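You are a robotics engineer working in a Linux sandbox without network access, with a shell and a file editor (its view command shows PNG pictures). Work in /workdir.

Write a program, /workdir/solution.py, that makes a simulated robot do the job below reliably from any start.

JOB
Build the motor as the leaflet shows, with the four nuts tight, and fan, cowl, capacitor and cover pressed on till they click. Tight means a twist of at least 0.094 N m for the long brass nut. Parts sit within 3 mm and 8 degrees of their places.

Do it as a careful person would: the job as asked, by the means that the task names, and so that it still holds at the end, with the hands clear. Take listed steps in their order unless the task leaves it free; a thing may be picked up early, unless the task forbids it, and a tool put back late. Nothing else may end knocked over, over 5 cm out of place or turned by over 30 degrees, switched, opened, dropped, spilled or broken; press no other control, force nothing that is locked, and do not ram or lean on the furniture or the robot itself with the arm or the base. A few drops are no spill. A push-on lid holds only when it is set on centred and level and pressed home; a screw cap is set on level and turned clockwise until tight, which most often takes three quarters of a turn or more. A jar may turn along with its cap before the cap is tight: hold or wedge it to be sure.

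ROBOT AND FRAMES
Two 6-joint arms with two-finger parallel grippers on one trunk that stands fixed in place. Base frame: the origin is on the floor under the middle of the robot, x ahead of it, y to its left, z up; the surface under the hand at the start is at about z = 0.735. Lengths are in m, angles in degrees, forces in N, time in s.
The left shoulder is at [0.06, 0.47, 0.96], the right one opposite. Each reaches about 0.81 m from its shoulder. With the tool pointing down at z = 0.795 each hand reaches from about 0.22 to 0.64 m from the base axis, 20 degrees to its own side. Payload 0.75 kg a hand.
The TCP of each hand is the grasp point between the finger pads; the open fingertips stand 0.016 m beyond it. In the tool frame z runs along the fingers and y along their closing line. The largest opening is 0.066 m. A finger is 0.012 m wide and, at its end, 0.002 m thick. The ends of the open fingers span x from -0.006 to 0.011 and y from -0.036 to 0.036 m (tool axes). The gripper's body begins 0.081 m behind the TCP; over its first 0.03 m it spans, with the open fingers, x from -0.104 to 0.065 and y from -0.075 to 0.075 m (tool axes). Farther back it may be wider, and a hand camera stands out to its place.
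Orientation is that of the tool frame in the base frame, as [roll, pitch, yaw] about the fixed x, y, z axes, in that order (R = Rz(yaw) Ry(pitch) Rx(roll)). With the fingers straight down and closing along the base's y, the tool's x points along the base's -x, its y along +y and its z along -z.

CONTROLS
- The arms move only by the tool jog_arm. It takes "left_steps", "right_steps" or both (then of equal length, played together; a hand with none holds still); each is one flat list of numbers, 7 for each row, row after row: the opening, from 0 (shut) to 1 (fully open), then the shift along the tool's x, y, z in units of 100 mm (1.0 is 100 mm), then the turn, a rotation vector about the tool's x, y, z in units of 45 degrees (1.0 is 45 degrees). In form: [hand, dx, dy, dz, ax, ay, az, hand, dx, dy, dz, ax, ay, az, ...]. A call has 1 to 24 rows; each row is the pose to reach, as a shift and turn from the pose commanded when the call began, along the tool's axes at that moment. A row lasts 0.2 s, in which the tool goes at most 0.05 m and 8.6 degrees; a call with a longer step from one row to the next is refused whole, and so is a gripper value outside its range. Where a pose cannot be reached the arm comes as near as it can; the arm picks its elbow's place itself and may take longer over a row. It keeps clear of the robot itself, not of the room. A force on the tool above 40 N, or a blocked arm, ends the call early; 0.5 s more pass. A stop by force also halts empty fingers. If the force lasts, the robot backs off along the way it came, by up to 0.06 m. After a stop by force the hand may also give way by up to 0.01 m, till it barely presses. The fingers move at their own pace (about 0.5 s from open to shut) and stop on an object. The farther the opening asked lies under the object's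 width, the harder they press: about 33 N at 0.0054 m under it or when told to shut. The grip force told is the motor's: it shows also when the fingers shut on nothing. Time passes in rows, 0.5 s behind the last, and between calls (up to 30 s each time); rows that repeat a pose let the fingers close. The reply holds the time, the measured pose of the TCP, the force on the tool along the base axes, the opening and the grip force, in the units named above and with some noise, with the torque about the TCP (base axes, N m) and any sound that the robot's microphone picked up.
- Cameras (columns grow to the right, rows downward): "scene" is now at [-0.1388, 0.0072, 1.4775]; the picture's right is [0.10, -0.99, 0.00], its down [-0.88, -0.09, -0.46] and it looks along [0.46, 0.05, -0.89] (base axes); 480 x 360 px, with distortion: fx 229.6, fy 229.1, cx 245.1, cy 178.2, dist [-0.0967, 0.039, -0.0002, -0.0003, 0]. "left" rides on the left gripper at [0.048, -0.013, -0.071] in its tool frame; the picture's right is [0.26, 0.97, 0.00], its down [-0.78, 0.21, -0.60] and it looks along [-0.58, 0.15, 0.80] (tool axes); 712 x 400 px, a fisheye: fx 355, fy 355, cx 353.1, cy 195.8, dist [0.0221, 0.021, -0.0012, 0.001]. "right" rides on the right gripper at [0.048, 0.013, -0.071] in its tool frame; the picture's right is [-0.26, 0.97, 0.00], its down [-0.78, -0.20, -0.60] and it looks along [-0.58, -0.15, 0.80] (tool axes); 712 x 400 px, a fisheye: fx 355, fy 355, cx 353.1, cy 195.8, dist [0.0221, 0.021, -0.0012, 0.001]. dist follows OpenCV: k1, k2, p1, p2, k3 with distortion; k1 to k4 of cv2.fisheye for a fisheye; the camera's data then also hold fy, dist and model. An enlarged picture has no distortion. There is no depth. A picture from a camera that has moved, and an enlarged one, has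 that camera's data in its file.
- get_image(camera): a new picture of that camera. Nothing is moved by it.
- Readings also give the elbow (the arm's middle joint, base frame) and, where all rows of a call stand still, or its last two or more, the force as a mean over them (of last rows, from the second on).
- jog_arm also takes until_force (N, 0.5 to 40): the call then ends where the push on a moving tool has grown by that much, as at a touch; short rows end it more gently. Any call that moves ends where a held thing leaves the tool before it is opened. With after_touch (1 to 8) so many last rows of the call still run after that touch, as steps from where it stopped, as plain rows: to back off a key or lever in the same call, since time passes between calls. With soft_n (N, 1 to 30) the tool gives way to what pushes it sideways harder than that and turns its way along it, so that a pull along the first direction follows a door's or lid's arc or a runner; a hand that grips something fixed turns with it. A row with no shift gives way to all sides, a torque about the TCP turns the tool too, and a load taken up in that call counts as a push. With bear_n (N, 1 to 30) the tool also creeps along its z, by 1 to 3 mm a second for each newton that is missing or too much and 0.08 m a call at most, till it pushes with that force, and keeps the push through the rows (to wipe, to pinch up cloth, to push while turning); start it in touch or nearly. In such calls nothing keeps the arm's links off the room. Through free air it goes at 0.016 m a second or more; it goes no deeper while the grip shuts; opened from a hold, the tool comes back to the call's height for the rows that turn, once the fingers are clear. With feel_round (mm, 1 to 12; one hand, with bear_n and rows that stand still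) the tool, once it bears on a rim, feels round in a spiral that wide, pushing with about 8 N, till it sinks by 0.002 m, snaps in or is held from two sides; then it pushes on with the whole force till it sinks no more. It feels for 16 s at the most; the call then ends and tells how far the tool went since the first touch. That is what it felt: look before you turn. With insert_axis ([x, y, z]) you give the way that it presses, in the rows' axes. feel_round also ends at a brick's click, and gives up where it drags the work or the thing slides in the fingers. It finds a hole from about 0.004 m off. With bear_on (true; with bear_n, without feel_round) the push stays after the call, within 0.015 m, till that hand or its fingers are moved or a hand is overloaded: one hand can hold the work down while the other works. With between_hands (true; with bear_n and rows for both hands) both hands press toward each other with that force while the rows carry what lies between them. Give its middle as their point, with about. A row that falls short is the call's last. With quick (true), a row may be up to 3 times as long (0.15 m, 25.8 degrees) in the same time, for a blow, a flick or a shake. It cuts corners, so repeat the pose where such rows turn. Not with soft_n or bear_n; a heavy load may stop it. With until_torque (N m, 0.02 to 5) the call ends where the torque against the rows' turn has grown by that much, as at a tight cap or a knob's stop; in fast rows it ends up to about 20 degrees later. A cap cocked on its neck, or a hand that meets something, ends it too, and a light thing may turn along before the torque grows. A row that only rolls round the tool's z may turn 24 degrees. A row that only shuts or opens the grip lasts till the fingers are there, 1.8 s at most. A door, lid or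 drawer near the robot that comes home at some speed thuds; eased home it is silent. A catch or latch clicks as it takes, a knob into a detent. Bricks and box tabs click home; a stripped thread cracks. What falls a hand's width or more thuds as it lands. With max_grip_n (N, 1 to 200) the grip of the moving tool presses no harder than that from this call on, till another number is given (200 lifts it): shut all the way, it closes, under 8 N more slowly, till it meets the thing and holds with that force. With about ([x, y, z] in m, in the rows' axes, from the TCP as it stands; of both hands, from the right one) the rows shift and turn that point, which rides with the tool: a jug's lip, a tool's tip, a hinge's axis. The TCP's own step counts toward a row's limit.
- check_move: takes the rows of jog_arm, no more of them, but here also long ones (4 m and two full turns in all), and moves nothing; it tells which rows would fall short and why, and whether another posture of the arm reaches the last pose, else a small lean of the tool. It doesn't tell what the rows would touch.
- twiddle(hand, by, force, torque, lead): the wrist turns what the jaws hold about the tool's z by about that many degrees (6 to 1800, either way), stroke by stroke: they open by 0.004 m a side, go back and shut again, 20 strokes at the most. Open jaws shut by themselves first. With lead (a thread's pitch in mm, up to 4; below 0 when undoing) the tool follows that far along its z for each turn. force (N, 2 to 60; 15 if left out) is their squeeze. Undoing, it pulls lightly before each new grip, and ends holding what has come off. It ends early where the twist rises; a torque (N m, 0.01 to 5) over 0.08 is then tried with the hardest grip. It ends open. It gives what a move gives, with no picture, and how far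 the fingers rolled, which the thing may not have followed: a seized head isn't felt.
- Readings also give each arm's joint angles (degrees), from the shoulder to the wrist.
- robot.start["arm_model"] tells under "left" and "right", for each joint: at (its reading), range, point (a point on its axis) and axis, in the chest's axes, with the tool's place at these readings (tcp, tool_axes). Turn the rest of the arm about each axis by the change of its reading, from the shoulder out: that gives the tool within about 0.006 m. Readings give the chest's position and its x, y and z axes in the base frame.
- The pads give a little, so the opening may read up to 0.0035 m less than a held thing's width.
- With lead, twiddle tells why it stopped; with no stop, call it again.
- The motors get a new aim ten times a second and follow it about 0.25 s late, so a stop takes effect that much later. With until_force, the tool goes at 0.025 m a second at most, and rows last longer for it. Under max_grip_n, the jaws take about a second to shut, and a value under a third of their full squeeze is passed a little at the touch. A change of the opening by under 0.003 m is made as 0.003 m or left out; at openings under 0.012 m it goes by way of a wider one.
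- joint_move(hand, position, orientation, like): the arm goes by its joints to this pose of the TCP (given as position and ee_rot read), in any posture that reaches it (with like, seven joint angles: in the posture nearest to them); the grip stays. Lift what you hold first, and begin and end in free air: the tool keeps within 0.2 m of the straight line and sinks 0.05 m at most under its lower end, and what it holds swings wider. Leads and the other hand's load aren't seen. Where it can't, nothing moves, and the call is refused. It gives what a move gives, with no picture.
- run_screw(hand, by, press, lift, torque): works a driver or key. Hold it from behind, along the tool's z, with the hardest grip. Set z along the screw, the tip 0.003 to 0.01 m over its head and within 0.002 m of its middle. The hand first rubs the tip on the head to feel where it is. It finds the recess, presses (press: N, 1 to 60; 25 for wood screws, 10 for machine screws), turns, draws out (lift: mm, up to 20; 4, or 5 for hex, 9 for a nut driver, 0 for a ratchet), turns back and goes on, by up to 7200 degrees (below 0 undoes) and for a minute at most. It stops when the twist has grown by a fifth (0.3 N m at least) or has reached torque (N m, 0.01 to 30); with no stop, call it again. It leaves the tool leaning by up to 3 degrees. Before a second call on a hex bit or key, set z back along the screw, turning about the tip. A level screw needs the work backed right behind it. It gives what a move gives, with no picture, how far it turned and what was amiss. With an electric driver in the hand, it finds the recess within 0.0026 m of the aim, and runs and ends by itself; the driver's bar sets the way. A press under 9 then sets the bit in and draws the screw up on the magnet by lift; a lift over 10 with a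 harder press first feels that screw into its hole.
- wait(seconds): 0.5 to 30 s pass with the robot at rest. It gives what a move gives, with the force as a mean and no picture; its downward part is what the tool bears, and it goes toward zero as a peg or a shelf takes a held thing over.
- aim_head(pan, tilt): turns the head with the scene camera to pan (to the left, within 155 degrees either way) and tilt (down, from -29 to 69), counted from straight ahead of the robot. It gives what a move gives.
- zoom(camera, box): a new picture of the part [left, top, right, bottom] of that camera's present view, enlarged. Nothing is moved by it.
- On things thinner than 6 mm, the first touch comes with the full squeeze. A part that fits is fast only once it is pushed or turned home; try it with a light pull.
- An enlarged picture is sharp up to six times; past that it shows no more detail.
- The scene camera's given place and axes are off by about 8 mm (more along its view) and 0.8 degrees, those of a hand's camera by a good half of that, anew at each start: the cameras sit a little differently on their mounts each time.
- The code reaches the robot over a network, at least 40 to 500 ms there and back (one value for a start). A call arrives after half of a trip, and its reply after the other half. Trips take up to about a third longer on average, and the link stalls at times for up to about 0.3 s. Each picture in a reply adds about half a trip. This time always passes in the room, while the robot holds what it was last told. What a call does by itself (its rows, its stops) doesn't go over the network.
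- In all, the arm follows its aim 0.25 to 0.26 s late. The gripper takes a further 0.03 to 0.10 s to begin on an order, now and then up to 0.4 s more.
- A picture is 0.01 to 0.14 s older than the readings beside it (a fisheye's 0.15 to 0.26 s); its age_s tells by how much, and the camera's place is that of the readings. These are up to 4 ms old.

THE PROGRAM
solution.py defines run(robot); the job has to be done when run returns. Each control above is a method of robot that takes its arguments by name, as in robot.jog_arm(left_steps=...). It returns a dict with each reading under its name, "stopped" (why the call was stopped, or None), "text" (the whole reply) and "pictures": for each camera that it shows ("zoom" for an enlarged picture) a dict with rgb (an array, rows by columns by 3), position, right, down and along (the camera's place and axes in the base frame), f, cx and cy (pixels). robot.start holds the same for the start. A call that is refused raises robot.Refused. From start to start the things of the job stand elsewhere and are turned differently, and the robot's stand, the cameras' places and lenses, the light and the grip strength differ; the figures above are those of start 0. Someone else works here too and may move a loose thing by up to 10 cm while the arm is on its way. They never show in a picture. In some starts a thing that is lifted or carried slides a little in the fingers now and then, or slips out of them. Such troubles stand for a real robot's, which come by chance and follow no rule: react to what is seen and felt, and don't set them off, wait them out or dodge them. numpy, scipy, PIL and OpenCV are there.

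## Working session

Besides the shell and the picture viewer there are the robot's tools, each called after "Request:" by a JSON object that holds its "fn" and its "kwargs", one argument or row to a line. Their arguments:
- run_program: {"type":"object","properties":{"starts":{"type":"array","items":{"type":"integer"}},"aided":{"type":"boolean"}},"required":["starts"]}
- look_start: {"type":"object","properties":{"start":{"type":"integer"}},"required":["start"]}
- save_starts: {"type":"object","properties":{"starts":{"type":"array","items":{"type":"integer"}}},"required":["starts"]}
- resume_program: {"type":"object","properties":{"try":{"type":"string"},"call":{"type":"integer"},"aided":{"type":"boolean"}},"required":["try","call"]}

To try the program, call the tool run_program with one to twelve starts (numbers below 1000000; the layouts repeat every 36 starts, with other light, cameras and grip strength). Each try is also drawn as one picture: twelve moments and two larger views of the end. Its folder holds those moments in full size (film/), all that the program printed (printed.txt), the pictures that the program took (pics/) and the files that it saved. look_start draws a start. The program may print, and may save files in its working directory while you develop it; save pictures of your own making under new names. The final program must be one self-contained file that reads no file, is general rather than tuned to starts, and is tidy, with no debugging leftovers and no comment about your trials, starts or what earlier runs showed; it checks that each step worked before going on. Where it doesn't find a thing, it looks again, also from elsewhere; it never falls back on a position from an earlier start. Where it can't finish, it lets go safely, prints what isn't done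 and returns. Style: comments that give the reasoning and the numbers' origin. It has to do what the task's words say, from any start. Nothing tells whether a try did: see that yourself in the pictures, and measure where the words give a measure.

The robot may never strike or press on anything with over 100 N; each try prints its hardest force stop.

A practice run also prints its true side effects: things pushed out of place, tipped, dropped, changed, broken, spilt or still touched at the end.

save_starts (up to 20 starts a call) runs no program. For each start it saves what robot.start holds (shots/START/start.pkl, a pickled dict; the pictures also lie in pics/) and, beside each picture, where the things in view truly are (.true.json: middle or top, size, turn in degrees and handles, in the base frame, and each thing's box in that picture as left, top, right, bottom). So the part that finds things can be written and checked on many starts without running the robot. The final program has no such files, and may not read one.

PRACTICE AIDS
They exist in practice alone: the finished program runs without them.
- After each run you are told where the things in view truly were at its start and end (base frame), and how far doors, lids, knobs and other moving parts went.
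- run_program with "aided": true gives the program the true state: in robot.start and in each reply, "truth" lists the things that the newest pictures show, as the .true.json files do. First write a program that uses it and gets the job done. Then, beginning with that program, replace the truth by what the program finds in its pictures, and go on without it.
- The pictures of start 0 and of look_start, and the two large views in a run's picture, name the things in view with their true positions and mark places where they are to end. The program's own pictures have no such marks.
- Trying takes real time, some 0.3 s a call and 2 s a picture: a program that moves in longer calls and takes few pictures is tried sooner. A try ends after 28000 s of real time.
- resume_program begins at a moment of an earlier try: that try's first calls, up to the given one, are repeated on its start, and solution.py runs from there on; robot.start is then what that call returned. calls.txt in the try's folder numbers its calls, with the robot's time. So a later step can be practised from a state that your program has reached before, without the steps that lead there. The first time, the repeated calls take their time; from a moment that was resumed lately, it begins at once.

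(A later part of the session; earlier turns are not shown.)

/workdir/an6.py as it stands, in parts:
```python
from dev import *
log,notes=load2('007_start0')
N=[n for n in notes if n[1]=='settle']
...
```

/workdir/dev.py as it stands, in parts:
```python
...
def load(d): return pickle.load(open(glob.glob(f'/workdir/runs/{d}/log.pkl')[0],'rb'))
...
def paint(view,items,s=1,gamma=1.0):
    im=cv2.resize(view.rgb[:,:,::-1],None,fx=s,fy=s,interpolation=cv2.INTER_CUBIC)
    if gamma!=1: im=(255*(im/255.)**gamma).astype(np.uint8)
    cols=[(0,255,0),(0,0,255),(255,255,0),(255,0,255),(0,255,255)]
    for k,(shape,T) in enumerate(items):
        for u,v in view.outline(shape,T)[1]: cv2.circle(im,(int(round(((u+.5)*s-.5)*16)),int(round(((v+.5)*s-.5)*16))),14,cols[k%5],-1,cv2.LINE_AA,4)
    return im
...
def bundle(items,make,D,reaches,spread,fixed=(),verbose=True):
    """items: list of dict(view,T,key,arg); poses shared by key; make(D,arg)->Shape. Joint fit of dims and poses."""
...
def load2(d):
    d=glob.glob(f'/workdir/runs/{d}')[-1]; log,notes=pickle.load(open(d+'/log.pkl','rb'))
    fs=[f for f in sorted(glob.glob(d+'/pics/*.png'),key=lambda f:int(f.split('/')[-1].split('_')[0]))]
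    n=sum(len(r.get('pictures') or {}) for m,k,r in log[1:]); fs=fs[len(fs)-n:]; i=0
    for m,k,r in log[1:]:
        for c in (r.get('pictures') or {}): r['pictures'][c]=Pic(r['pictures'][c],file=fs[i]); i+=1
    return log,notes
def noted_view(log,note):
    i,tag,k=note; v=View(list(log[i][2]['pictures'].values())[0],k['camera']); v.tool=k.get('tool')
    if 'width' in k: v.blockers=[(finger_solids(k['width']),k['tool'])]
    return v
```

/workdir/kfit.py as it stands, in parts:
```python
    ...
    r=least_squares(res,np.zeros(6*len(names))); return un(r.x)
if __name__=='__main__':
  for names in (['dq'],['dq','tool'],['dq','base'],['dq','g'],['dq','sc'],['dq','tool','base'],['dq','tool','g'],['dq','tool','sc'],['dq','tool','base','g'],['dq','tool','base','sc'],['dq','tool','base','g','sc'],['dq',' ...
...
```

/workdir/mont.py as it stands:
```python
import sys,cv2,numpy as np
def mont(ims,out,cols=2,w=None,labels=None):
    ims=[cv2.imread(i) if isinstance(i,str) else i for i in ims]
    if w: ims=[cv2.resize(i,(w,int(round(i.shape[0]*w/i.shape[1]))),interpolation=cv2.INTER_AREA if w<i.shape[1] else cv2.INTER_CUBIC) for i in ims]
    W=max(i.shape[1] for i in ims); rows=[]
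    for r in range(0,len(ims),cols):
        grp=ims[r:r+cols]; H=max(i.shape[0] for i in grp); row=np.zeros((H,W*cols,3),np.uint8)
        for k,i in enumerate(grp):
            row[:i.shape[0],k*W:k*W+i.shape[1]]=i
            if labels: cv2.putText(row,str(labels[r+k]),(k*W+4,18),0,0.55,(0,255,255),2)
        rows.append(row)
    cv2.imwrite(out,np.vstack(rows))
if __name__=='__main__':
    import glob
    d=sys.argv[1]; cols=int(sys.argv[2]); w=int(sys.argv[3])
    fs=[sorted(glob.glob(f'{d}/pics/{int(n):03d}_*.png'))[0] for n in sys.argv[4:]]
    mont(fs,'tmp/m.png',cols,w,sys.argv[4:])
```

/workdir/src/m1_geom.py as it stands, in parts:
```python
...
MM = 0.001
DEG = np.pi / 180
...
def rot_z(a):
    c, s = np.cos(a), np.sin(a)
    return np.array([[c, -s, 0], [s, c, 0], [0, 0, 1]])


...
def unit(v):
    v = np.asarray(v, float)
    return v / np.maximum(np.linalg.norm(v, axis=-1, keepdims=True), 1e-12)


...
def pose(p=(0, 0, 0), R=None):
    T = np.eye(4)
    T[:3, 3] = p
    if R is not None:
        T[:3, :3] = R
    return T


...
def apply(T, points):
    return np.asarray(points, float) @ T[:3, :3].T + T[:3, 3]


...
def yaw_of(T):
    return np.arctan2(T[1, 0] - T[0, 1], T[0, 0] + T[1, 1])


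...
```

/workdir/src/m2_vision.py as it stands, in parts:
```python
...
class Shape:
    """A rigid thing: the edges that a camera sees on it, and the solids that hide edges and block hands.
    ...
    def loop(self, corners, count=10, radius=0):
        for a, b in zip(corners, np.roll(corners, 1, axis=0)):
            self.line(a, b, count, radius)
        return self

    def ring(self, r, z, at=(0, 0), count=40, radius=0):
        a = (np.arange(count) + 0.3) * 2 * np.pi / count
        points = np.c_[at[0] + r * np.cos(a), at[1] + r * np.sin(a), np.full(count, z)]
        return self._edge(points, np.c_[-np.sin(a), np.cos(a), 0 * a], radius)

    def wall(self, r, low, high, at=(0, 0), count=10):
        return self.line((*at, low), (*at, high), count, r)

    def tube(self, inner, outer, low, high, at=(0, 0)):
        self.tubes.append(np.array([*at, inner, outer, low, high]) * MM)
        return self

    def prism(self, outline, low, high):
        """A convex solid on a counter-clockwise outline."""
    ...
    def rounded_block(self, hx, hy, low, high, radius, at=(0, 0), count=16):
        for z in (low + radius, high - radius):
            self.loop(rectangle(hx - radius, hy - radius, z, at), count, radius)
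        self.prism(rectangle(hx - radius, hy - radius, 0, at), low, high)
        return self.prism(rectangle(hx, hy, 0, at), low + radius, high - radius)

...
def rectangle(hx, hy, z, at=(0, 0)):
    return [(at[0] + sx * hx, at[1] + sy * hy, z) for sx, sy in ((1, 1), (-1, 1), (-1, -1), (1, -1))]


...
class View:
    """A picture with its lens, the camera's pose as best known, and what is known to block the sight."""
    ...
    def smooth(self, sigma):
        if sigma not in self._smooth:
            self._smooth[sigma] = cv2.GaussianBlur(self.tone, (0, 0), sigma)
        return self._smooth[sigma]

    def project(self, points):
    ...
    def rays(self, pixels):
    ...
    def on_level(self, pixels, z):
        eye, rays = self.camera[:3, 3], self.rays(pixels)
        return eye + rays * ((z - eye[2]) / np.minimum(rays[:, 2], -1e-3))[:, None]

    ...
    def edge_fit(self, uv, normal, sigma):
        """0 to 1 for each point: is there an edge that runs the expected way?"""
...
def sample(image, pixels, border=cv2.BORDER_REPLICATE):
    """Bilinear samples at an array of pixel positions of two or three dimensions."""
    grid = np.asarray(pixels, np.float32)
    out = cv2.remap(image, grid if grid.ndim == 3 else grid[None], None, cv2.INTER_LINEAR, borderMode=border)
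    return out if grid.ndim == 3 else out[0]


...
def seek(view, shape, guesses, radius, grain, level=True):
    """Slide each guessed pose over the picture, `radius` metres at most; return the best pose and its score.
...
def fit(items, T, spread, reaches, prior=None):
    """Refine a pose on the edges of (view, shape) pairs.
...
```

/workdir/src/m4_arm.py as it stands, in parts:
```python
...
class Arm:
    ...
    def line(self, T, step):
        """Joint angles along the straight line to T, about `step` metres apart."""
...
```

View /workdir/tmp/m.png

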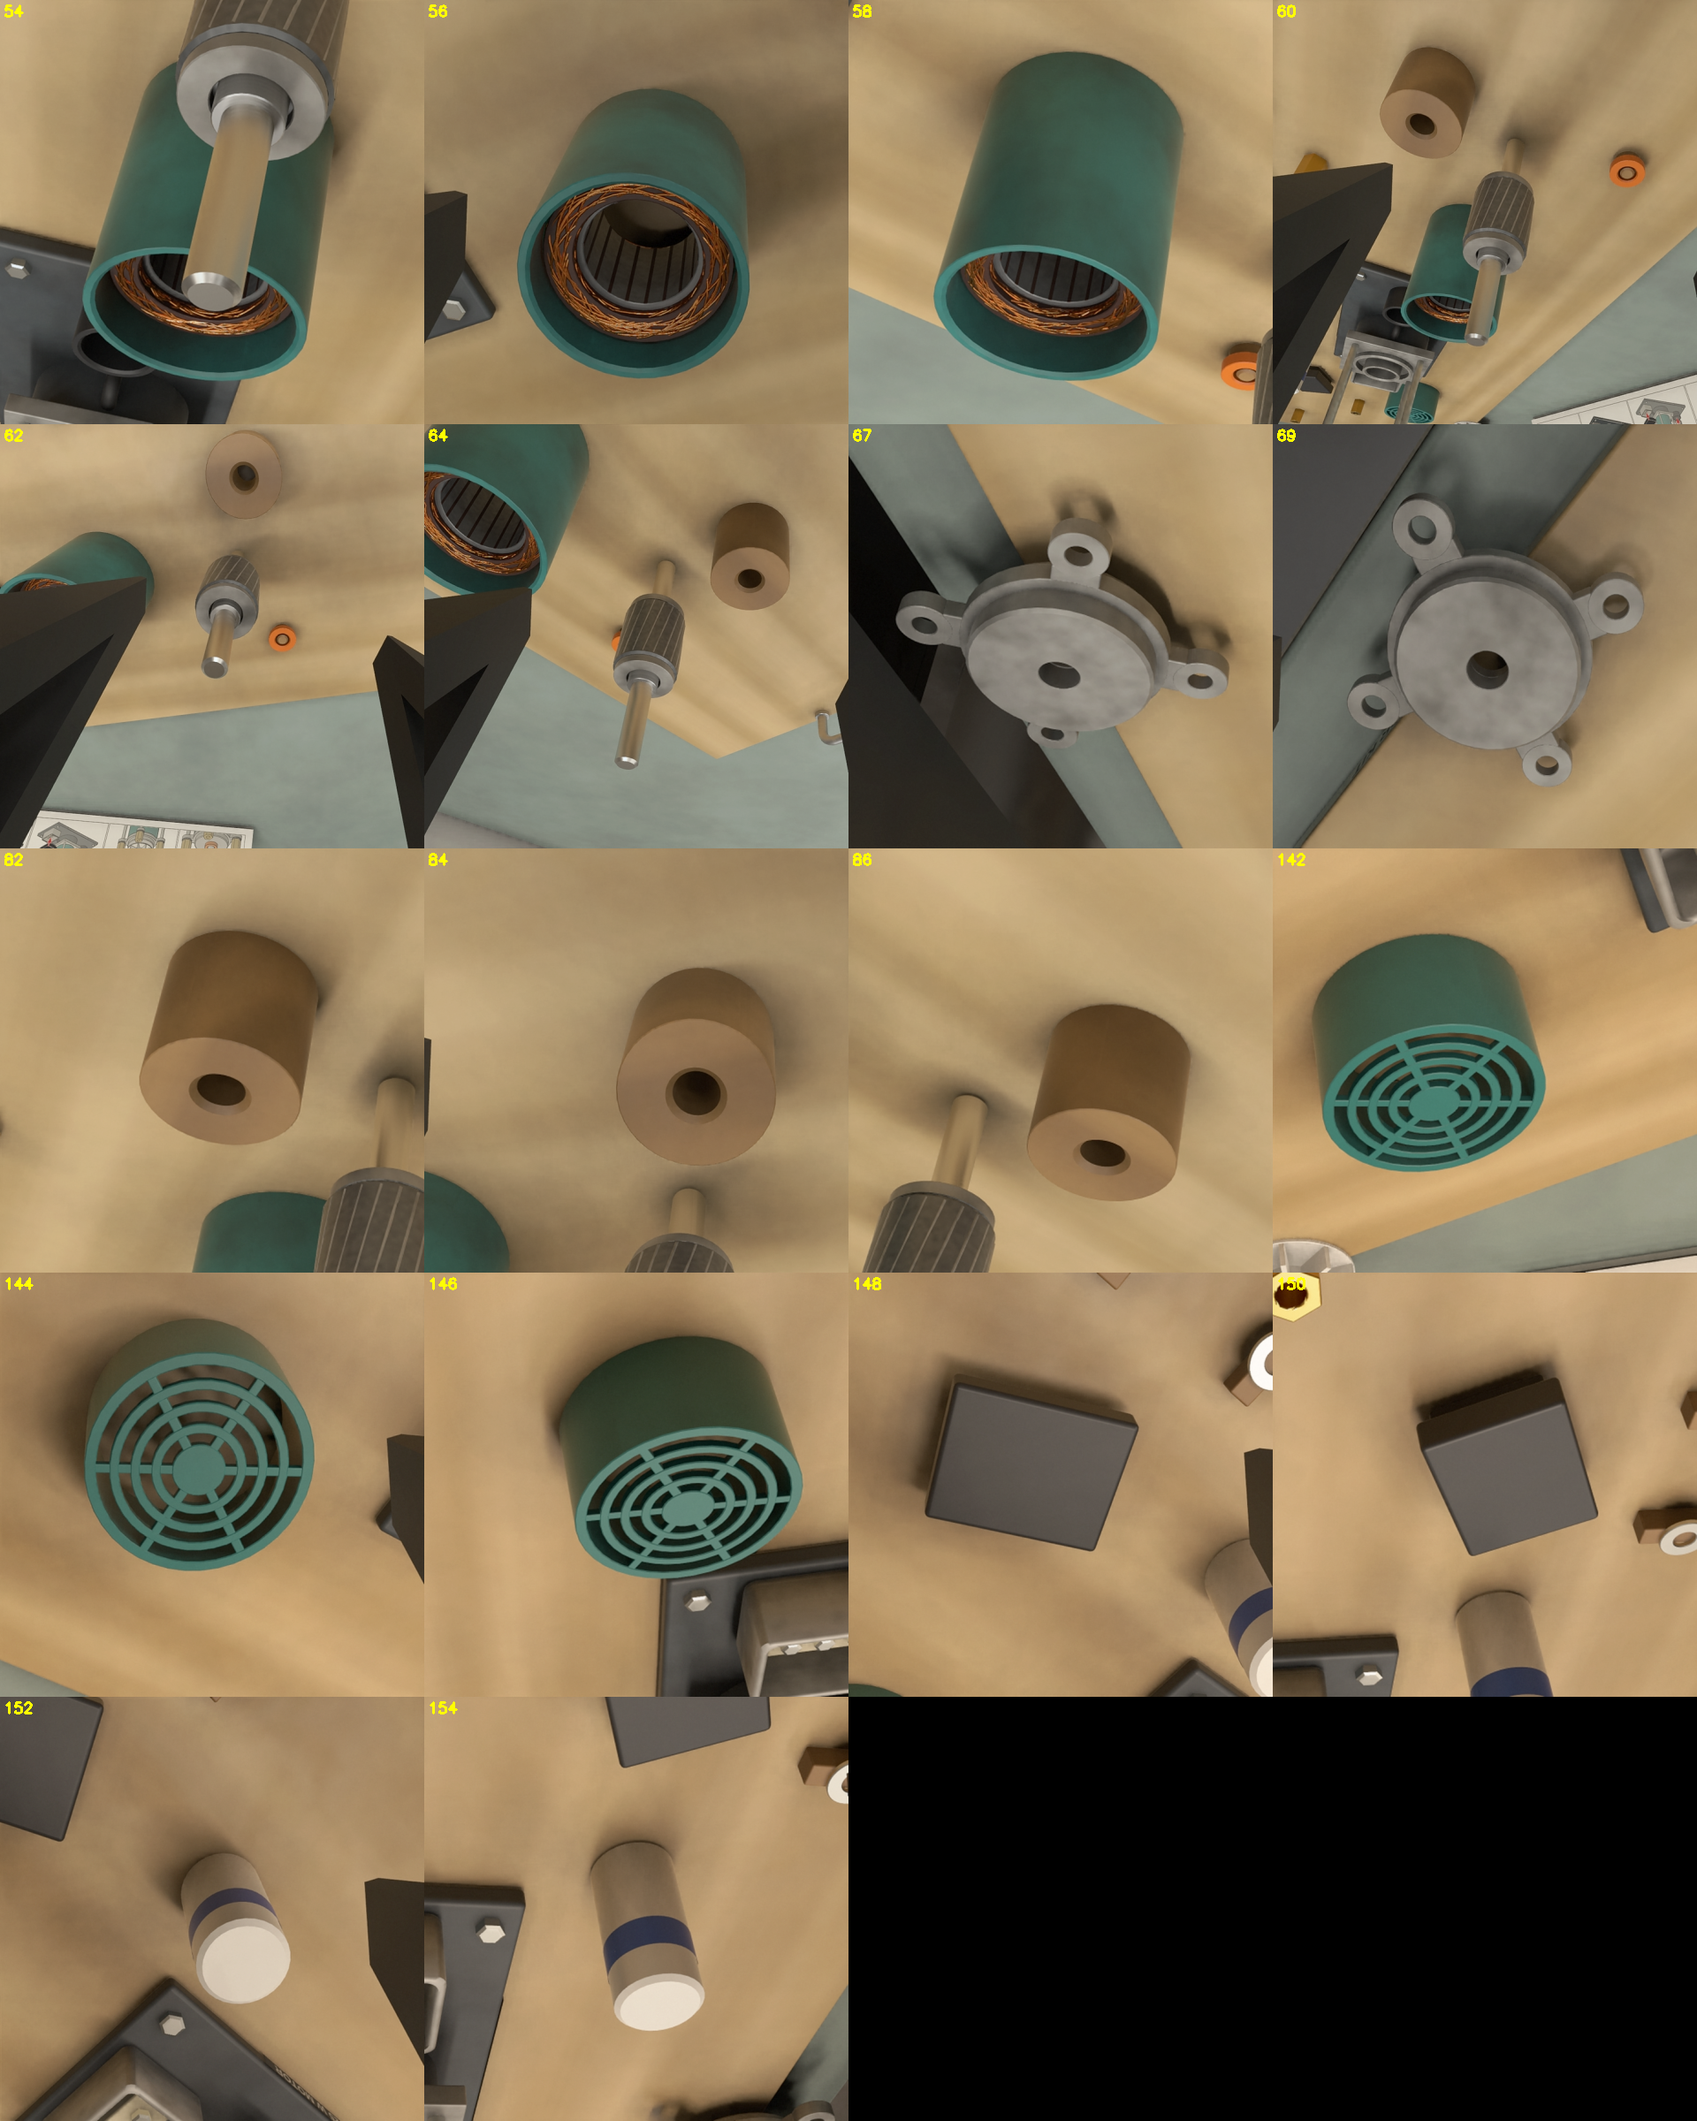

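```bash
cd /workdir; cat > prof.py <<'EOF'
from dev import *
from scipy.ndimage import maximum_filter
def cyl(r,lo,hi): return Shape().ring(r,hi).ring(r,lo).wall(r,lo,hi).tube(0,r,lo,hi)
def views(run,name):
    log,notes=load2(run); N=[n for n in notes if name in n[1]]
    return [noted_view(log,n) for n in N],(N[0][2]['at'] if N else None)
def place(V,shape,at,z,yaws=(0,),radius=.006):
    best=max((seek(v,shape,[pose([at[0],at[1],z],rot_z(a*DEG)) for a in yaws],radius,.0004) for v in V),key=lambda b:b[1])
    return fit([(v,shape) for v in V],best[0],np.r_[.01,.01,.0005,.001,.001,.1 if len(yaws)>1 else 1e-4],np.array([2,1.5,1,.7,.5])*MM)
def profile(V,T,R,Z,top=14):
    rs=np.arange(1.5,R,.1); zs=np.arange(-1,Z,.15); a=np.linspace(0,2*np.pi,48,endpoint=False); S=[]
    for v in V:
        r,z,t=np.meshgrid(rs,zs,a,indexing='ij'); P=np.stack([r*np.cos(t),r*np.sin(t),z],-1).reshape(-1,3)*MM; tg=np.stack([-np.sin(t),np.cos(t),0*t],-1).reshape(-1,3)
        uv=v.project(apply(T,P)); al=unit(v.project(apply(T,P+1e-4*tg))-uv); n=np.c_[al[:,1],-al[:,0]]; uv=uv.reshape(-1,48,2); n=n.reshape(-1,48,2); s=[]
        for i in range(0,len(uv),20000):
            g=np.linalg.norm(sample(v.smooth(1.2),uv[i:i+20000]+n[i:i+20000])-sample(v.smooth(1.2),uv[i:i+20000]-n[i:i+20000]),axis=-1)
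            s.append((np.sqrt(np.minimum(g,1.5))*v.edge_fit(uv[i:i+20000],n[i:i+20000],1.2)).mean(1))
        S.append(np.concatenate(s).reshape(len(rs),len(zs)))
    m=np.mean(S,0); pk=np.argwhere((m==maximum_filter(m,(5,9)))); pk=sorted(pk,key=lambda p:-m[p[0],p[1]])[:top]
    return ' '.join(f'({rs[i]:.1f},{zs[j]:.1f}){m[i,j]*100:.0f}' for i,j in pk)
if __name__=='__main__':
  for name,sh,z,R,Z in [('spring',cyl(13,0,2),.008,15,4),('bearing',cyl(13,0,8),.006,15,10),('slinger',cyl(10,0,5),.006,12,7),('washer',cyl(7.5,0,2),.008,9,4),('stator',cyl(30,0,72),0,32,74),
    ('rotor',Shape().ring(3.9,127).wall(5,90,125).wall(5,2,25).wall(15.5,35,75),0,17,129),('shield',Shape().ring(6,24).ring(26,24),0,32,26),('fan',Shape().ring(25,1.5).ring(8,14),0,27,16),('cowl',cyl(30,0,33),0,32,35),('cap',cyl(13.5,0,51),0,16,54),('stand',cyl(17,0,34),0,20,40)]:
    for run in ('007_start0','007_start15','007_start4'):
        V,at=views(run,name)
        if len(V)<2: continue
        T,ag=place(V,sh,at,z,radius=.025 if name in('cowl','cap','stand') else .004)
        print(name,run[-2:],len(V),round(ag,2),((T[:3,3]-at*[1,1,0])/MM).round(1),profile(V,T,R,Z,12 if Z>20 else 8),flush=True)
EOF
time python3 prof.py
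```

```text
spring t0 2 0.46 [-0.3 -0.5  7.4] (8.5,1.3)74 (12.8,1.4)66 (12.1,-1.0)46 (11.2,4.0)42 (9.5,-1.0)40 (10.5,-0.4)40 (10.1,-0.1)38 (11.1,-1.0)33
spring 15 2 0.52 [-0.5 -0.9  6.3] (13.0,2.0)73 (8.5,2.0)62 (11.4,-1.0)45 (7.8,2.6)45 (9.9,0.2)43 (9.8,-0.8)42 (10.5,-0.2)39 (10.7,4.0)31
spring t4 3 0.5 [ 0.8 -0.1  7.9] (12.8,1.9)68 (8.5,1.9)64 (11.8,-1.0)36 (10.5,-0.2)35 (9.8,-1.0)31 (11.4,-0.8)31 (11.0,4.0)26 (8.8,-1.0)25
bearing t0 2 0.58 [-0.  -0.1  6.1] (5.9,6.8)97 (6.3,8.8)90 (6.0,8.3)88 (11.1,7.9)88 (5.5,7.3)88 (7.1,7.9)87 (11.2,7.0)82 (12.7,7.3)81
bearing 15 2 0.74 [-0.3 -0.2  6. ] (11.0,7.9)110 (7.1,7.7)108 (5.3,7.1)100 (12.8,8.2)100 (3.0,5.2)94 (5.9,8.2)89 (6.5,8.8)83 (12.0,6.5)77
bearing t4 3 0.57 [ 0.5 -0.2  6.6] (5.3,7.3)99 (11.0,8.0)97 (7.1,7.9)95 (6.5,8.9)88 (13.0,7.9)79 (11.9,9.2)75 (2.9,5.5)74 (3.2,5.3)74
slinger t0 3 0.73 [-0.2 -0.3  5.6] (5.2,4.3)104 (4.2,4.3)96 (3.8,4.3)95 (9.9,4.9)82 (5.9,5.3)78 (3.0,5.2)74 (10.1,0.5)52 (3.8,6.1)48
slinger 15 3 0.62 [-0.4  0.2  5.6] (5.0,4.6)99 (4.1,4.1)99 (10.0,4.9)83 (5.9,5.0)75 (3.0,5.0)68 (9.9,0.1)52 (6.6,1.9)37 (7.6,7.0)35
slinger t4 3 0.64 [-0.  -0.5  6.2] (5.0,4.6)104 (4.1,4.3)101 (10.0,4.9)83 (5.9,5.2)67 (3.0,5.3)61 (9.9,0.2)48 (6.6,1.9)40 (7.3,2.5)38
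washer t0 2 0.64 [0.  0.1 8.2] (3.6,1.9)117 (7.2,1.9)115 (7.5,0.5)80 (6.7,-0.4)52 (2.5,0.8)47 (3.0,-0.2)46 (4.4,-0.8)42 (5.5,0.2)31
washer 15 2 0.62 [ 0.4 -0.1  7.7] (3.6,1.9)116 (7.3,1.9)113 (6.8,-0.2)56 (3.1,-0.2)51 (2.6,0.8)47 (4.1,-1.0)41 (5.9,3.8)34 (5.6,0.2)31
washer t4 3 0.74 [0.2 0.9 7.4] (7.4,1.9)104 (3.5,1.9)101 (2.9,0.7)52 (6.5,-0.7)45 (4.6,-0.8)37 (5.5,-0.1)36 (2.1,2.8)30 (5.4,3.7)30
stator t0 3 0.65 [-0.4 -0.4 -0.5] (27.0,71.0)81 (30.0,71.9)75 (17.2,56.0)60 (28.5,73.9)58 (17.9,59.3)57 (27.9,71.9)55 (16.6,61.3)53 (25.5,59.8)50 (16.2,57.1)49 (19.6,59.0)49 (23.1,61.0)48 (19.5,58.3)48
stator 15 3 0.53 [-0.1  0.  -0.3] (26.9,71.2)86 (29.9,72.2)80 (17.1,55.9)65 (18.1,58.9)64 (17.9,59.6)64 (17.3,55.0)63 (27.7,72.8)59 (18.1,54.4)58 (15.9,54.4)58 (16.6,56.3)58 (20.0,63.5)57 (28.6,73.7)56
stator t4 2 0.58 [ 1.5 -1.8  0.1] (30.1,71.8)78 (27.0,71.0)71 (29.0,72.7)60 (28.2,70.3)57 (28.6,70.4)56 (10.3,59.2)54 (1.7,68.3)53 (28.0,72.1)52 (9.5,58.6)52 (12.8,61.6)52 (9.1,59.0)51 (14.6,61.0)50
rotor t0 3 0.71 [-0.3 -0.1 -0.3] (14.2,81.7)80 (3.8,127.1)74 (8.4,82.3)74 (5.0,125.8)63 (15.5,77.5)55 (2.2,124.3)54 (6.9,85.6)50 (14.6,39.2)46 (15.4,43.4)44 (15.1,79.0)43 (7.0,81.1)39 (3.5,78.2)38
rotor 15 3 0.51 [-0.3 -0.  -0.1] (5.1,125.9)79 (14.2,81.8)74 (3.7,127.1)72 (8.4,82.3)66 (15.0,42.7)50 (15.3,77.2)50 (13.8,38.0)49 (6.8,85.7)48 (14.6,39.1)47 (1.6,124.0)42 (1.9,124.3)42 (15.4,79.4)37
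rotor t4 3 0.53 [ 0.5 -0.3 -0.4] (3.6,127.0)75 (8.4,82.1)64 (14.3,81.5)61 (2.1,124.3)54 (15.4,77.0)49 (6.9,85.4)48 (4.8,125.2)47 (15.3,43.6)40 (14.4,38.8)40 (13.3,37.1)38 (4.0,78.5)37 (4.8,79.3)36
shield t0 2 0.62 [ 0.  -0.2 -0.4] (5.9,24.1)120 (25.5,24.2)81 (26.6,23.3)77 (29.9,16.1)56 (29.0,18.4)37 (29.9,10.3)34 (1.5,20.3)30 (3.8,18.5)30 (27.2,7.3)29 (26.7,16.1)29 (27.2,16.7)29 (27.6,17.2)29
shield 15 3 0.56 [ 0.   0.2 -0.8] (5.9,23.9)119 (26.5,23.3)67 (25.6,24.4)47 (29.9,16.0)44 (1.5,20.2)41 (3.2,21.5)32 (26.2,15.4)30 (2.8,18.2)29 (29.4,9.4)27 (29.3,18.4)27 (2.1,19.0)27 (3.4,18.8)27
shield t4 3 0.48 [ 0.  -0.1  0.4] (5.9,24.1)118 (26.6,23.5)62 (25.6,24.4)47 (29.9,16.1)46 (1.5,20.5)38 (29.9,10.6)30 (2.9,21.5)29 (3.2,17.0)29 (4.0,18.5)27 (28.8,18.4)27 (26.6,16.1)26 (27.2,7.1)26
fan t0 3 0.7 [-0.5  0.3 -0. ] (8.9,13.1)87 (25.0,1.6)78 (8.0,14.2)53 (9.2,10.0)29 (9.5,15.4)22 (6.4,10.6)22 (4.1,1.9)21 (1.5,6.4)20
fan 15 2 0.75 [-0.2 -0.3  0.3] (9.0,13.1)85 (25.0,1.4)84 (8.1,14.2)63 (25.4,0.4)50 (24.4,-0.7)44 (25.9,2.5)31 (9.2,10.0)30 (6.7,10.7)30
fan t4 3 0.48 [ 0.4  1.1 -0.5] (25.1,1.4)68 (9.0,13.1)66 (8.2,14.6)46 (9.3,10.3)25 (7.0,11.3)23 (8.0,10.1)20 (7.3,8.5)20 (8.2,-0.1)18
cowl t0 3 0.6 [-12.2 -10.8   0.2] (27.0,32.8)109 (23.3,32.9)107 (29.9,32.9)107 (21.0,32.8)99 (17.8,32.9)96 (15.5,32.9)90 (12.3,32.9)90 (10.1,32.9)88 (6.9,32.9)77 (23.6,31.1)76 (18.1,31.1)70 (20.8,30.5)62
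cap t0 2 0.37 [-4.9  6.1 -0.1] (13.4,51.2)46 (11.5,51.1)43 (11.2,51.8)43 (13.7,31.3)37 (11.9,52.6)33 (11.5,-0.5)30 (13.9,41.3)30 (9.7,48.7)30 (6.6,25.1)29 (13.6,2.8)26 (3.1,17.2)24 (11.6,29.9)24
stand t0 3 0.27 [-2.1 15.7  0.4] (5.5,36.4)40 (5.4,34.7)40 (6.0,35.8)40 (4.2,33.8)37 (4.5,34.0)37 (7.3,33.7)30 (17.0,-0.4)26 (17.3,34.9)25 (18.5,38.3)20 (16.6,33.8)20 (12.7,40.0)20 (7.0,38.2)19
real	0m57.804s
user	1m4.768s
sys	0m9.990s
```

```bash
cd /workdir; cat > parts1.py <<'EOF'
from prof import *
def O(D): return type('o',(),D)
def hexa(af,z): return [(af/3**.5*np.cos(a),af/3**.5*np.sin(a),z) for a in np.radians(np.arange(30,390,60))]
def m_shield(D,_=None):
    g=O(D); s=Shape().ring(5.9,24).ring(25.6,24.1).ring(26.6,23.2).ring(29.9,16).ring(29.9,g.f0).wall(26.6,16,23,count=3).ring(g.sk,g.sk0).tube(5.9,26.6,0,23.5).tube(0,29.9,g.f0,16)
    for x,y,_ in rectangle(g.e,g.e,0): s.ring(g.er,g.ez,(x,y),20).ring(g.eh,g.ez,(x,y),14).ring(g.er,g.e0,(x,y),20).tube(g.eh,g.er,g.e0,g.ez,(x,y))
    return s
def m_nut(D,_=None):
    g=O(D); s=Shape().loop(hexa(g.af,g.h),6).loop(hexa(g.af,0),6).ring(g.r,g.h,count=20).prism(hexa(g.af,0),0,g.h)
    for a,b in zip(hexa(g.af,0),hexa(g.af,g.h)): s.line(a,b,6)
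    return s
def m_cap(D,_=None):
    g=O(D); return Shape().ring(g.r,g.h1).ring(g.r2,g.h).ring(g.r,g.b0).ring(g.r,g.b1).ring(g.r,g.z0).wall(g.r,2,50,count=20).tube(0,g.r,0,g.h1)
def m_cover(D,_=None):
    g=O(D); s=Shape().rounded_block(g.x,g.y,g.z0,g.z1,g.r,count=14).loop(rectangle(g.lx,g.ly,0),10).prism(rectangle(g.lx,g.ly,0),0,g.z0)
    return s
def m_fan(D,_=None):
    g=O(D); s=Shape().ring(25,1.5).ring(9,13.1).ring(8.05,14.1).tube(0,25,0,1.5).tube(0,9,0,13.5)
    for a in np.radians(np.arange(10)*36):
        R=rot_z(a)
        for t in (g.t,-g.t): s.line(R@[10,t,g.h],R@[g.r,t,g.h],5)
        s.line(R@[g.r,0,2],R@[g.r,0,g.h],3); s.prism(np.array(rectangle((g.r-9)/2,g.t,0,((g.r+9)/2,0)))@R.T,0,g.h)
    return s
def m_bearing(D,_=None):
    g=O(D); return Shape().ring(g.r,g.h1).ring(g.r2,8).ring(g.r,g.h0).ring(g.s1,g.sz).ring(g.s2,g.sz).ring(g.i1,8).ring(g.i2,g.iz).wall(g.r,1,7,count=4).tube(g.i2,g.r,g.h0,g.h1)
def m_stand(D,_=None):
    g=O(D); return cyl(g.r,0,g.h).ring(g.i,g.h)
J=dict(shield=(m_shield,dict(f0=10.3,sk=26.7,sk0=1,e=28,er=8,eh=3.7,ez=16,e0=10.3),range(0,90,4),0),nut=(m_nut,dict(af=13,h=18,r=3.5),range(0,60,6),0),
 cap=(m_cap,dict(r=13.5,r2=11.7,h1=51,h=52.3,b0=31,b1=41,z0=.5),(0,),0),cover=(m_cover,dict(x=25,y=19,z0=5,z1=12,r=1,lx=22,ly=16),range(0,180,3),0),
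 fan=(m_fan,dict(t=.8,h=12,r=25),range(0,36,2),0),bearing=(m_bearing,dict(r=13,r2=12.4,h1=7.4,h0=.6,s1=11.05,s2=7.1,sz=7.9,i1=5.9,i2=5.2,iz=7.2),(0,),.006),stand=(m_stand,dict(r=17,h=34,i=7),(0,),0))
ims=[]
for name,(mk,D,yaws,z) in J.items():
    its=[]
    for run in ('007_start0','007_start15','007_start4'):
        V,at=views(run,name)
        if len(V)<2: continue
        T,ag=place(V,mk(D),at,z,yaws,radius=.035 if name in('cover','cap','stand') else .003)
        print(name,run,round(ag,2),(T[:3,3]/MM).round(1),np.degrees(yaw_of(T)).round(1)); its+=[dict(view=v,T=T,key=run) for v in V]
    D,T=bundle(its,mk,D,np.array([2,1.5,1,.7,.5,.4,.3])*MM,np.r_[.01,.01,.0005,.002,.002,.1])
    ims+=[paint(it['view'],[(mk(D),T[it['key']])],gamma=.8) for it in (its[0],its[-1])]
ims=[i[100:-100,100:-100] for i in ims]
mont(ims[:12],'tmp/m.png',4,450)
EOF
time python3 parts1.py
```

```text
shield 007_start0 0.85 [-168.    48.8   -0.4] 17.8
shield 007_start15 0.75 [130.1 173.1  -0.7] 26.1
shield 007_start4 0.7 [ -9.9 180.9   0.5] 48.8
med res mm 0.09311764592323253 {'f0': '10.30~0.13', 'sk': '26.84~0.23', 'sk0': '0.31~0.41', 'e': '27.99~0.03', 'er': '7.97~0.03', 'eh': '3.56~0.04', 'ez': '15.94~0.06', 'e0': '10.34~0.11'}
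nut 007_start0 0.81 [-80.3 184.6   0. ] 10.0
nut 007_start15 0.57 [-166.9 -381.3   -0.2] 35.5
nut 007_start4 0.78 [-159.6   96.9    0.3] 2.2
med res mm 0.08912269821124129 {'af': '12.81~0.07', 'h': '18.16~0.14', 'r': '3.34~0.07'}
cap 007_start0 0.37 [ -80.9 -102.3   -1.4] -0.0
med res mm 0.054670720295247874 {'r': '12.46~0.04', 'r2': '10.93~0.08', 'h1': '52.31~0.50', 'h': '53.67~0.49', 'b0': '31.52~0.50', 'b1': '41.39~0.50', 'z0': '2.91~0.52'}
cover 007_start0 0.63 [ -70.  -183.1    0.8] 114.0
med res mm 0.020711796393653416 {'x': '24.85~0.08', 'y': '18.89~0.06', 'z0': '5.60~0.63', 'z1': '15.66~0.62', 'r': '1.19~0.61', 'lx': '21.15~0.70', 'ly': '15.20~0.41'}
fan 007_start0 0.47 [ 151.5 -256.6   -0.1] 25.1
fan 007_start15 0.51 [-123.2  -11.2    0.3] 12.6
fan 007_start4 0.37 [-156.8  -88.    -0.1] 5.2
med res mm 0.08021501974273537 {'t': '0.94~0.06', 'h': '12.40~0.11', 'r': '24.82~0.12'}
bearing 007_start0 0.6 [-125.5  220.1    6. ] 0.0
bearing 007_start15 0.78 [-125.2  220.1    6.4] 0.0
bearing 007_start4 0.53 [-124.7  219.4    6.1] -0.0
med res mm 0.05156181766830119 {'r': '12.72~0.03', 'r2': '12.71~0.04', 'h1': '7.98~0.09', 'h0': '-0.33~0.16', 's1': '11.07~3.00', 's2': '7.05~3.00', 'sz': '7.87~3.00', 'i1': '5.82~0.04', 'i2': '5.12~0.07', 'iz': '7.26~0.18'}
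stand 007_start0 0.25 [-25.9 276.7   0. ] 0.0
med res mm 0.06917298947433 {'r': '18.94~0.05', 'h': '34.58~0.17', 'i': '6.64~0.16'}
real	0m25.733s
user	0m27.722s
sys	0m0.661s
```

View /workdir/tmp/m.png

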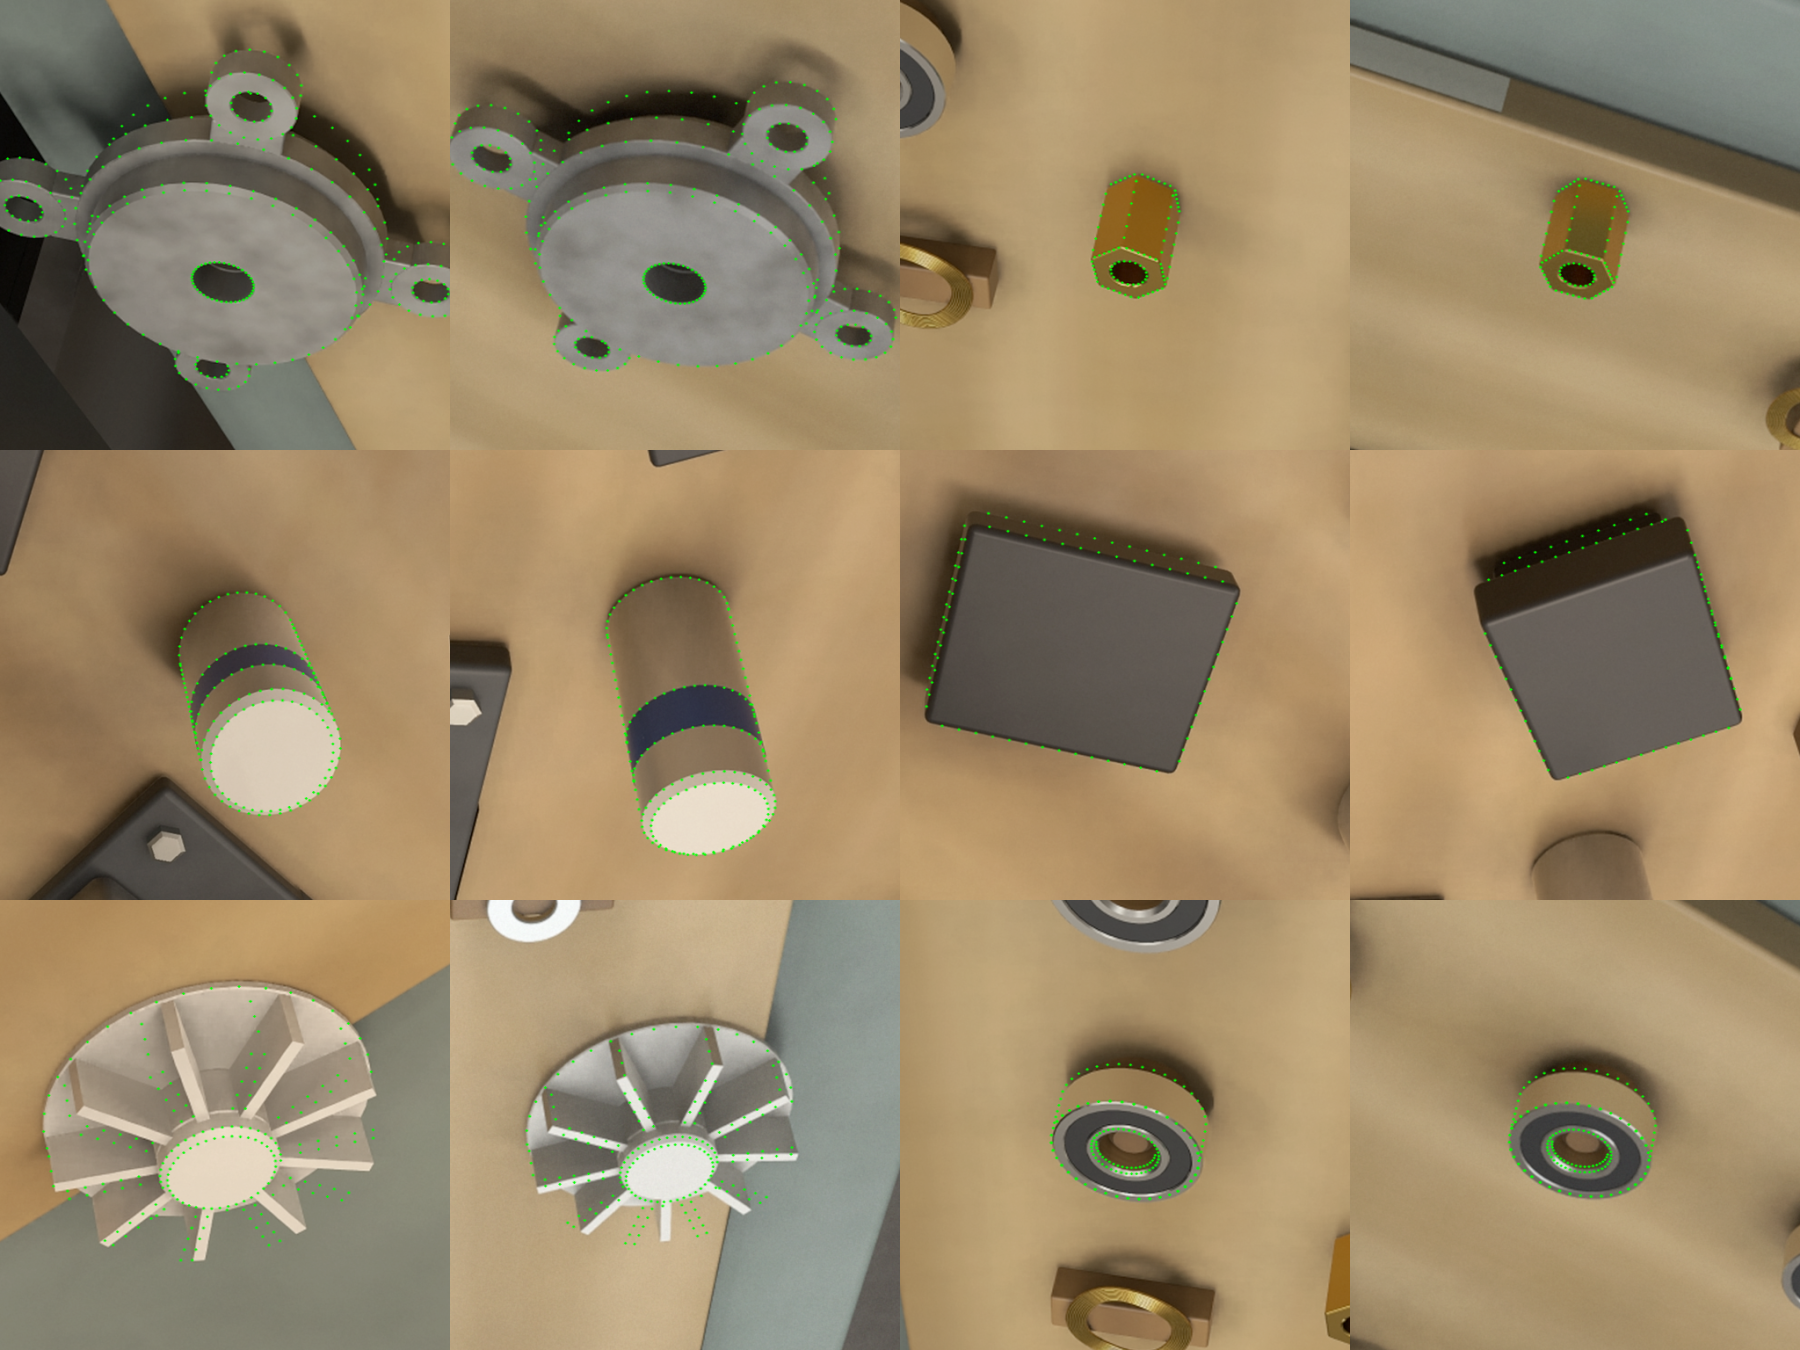

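```bash
cd /workdir; cat > an11.py <<'EOF'
from dev import *
ims=[]
for n in (1,3,4,5,12,15):
    S=pickle.load(open(f'shots/{n}/start.pkl','rb')); v=View(S['pictures']['scene']); 
    t=json.load(open(glob.glob(f'shots/{n}/**/*scene*.true.json',recursive=True)[0])); t=t if isinstance(t,list) else t['things']
    M=np.array(t[0]['centre'])+[0.125,-0.16,-0.009]
    sh=Shape().loop(rectangle(155,400,0),40)
    g=Shape()
    for x in (250,300,350): g.line((x,-400,-12),(x,400,-12),17)
    im=paint(v,[(sh,pose(M)),(g,pose(M))],s=2,gamma=.8); c=(v.project(M+[.08,0,0])[0]*2).astype(int); y0=max(0,c[1]-190); x0=np.clip(c[0]-310,0,340); ims.append(im[y0:y0+320,x0:x0+620])
log,notes=load2('007_start0')
mont(ims,'tmp/m.png',3,620,[1,3,4,5,12,15])
# platform edge
V=[noted_view(log,n) for n in notes if n[0] in (67,69)]
for v in V: print(v.camera[:3,3])
sc=712/431
for v,pts in ((V[1],[(1453-1294,0),(1294-1294,645-431)]),(V[1],[(1648-1294,0),(1294-1294,828-431)])):
    r=v.rays(np.array(pts)*sc); print('slope dx/dz',r[:,0]/r[:,2], v.on_level(np.array(pts)*sc,0))
S=pickle.load(open('shots/0/start.pkl','rb')); v=View(S['pictures']['scene']); print(v.camera[:3,3]); 
col=S['pictures']['scene']['rgb'][150:220,300].astype(int).sum(1); e=150+np.argmax(col[:-1]-col[1:])+.5; r=v.rays([300,e])[0]; print(e,r[0]/r[2])
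EOF
python3 an11.py
```

```text
[-0.04  0.27  0.22]
[-0.21  0.15  0.25]
slope dx/dz [0.01 0.03] [[-0.22  0.09  0.  ]
 [-0.22  0.01  0.  ]]
slope dx/dz [-0.15 -0.1 ] [[-0.18  0.12 -0.  ]
 [-0.19 -0.06  0.  ]]
[-0.14  0.01  1.48]
161.5 -0.6444787518009558
```

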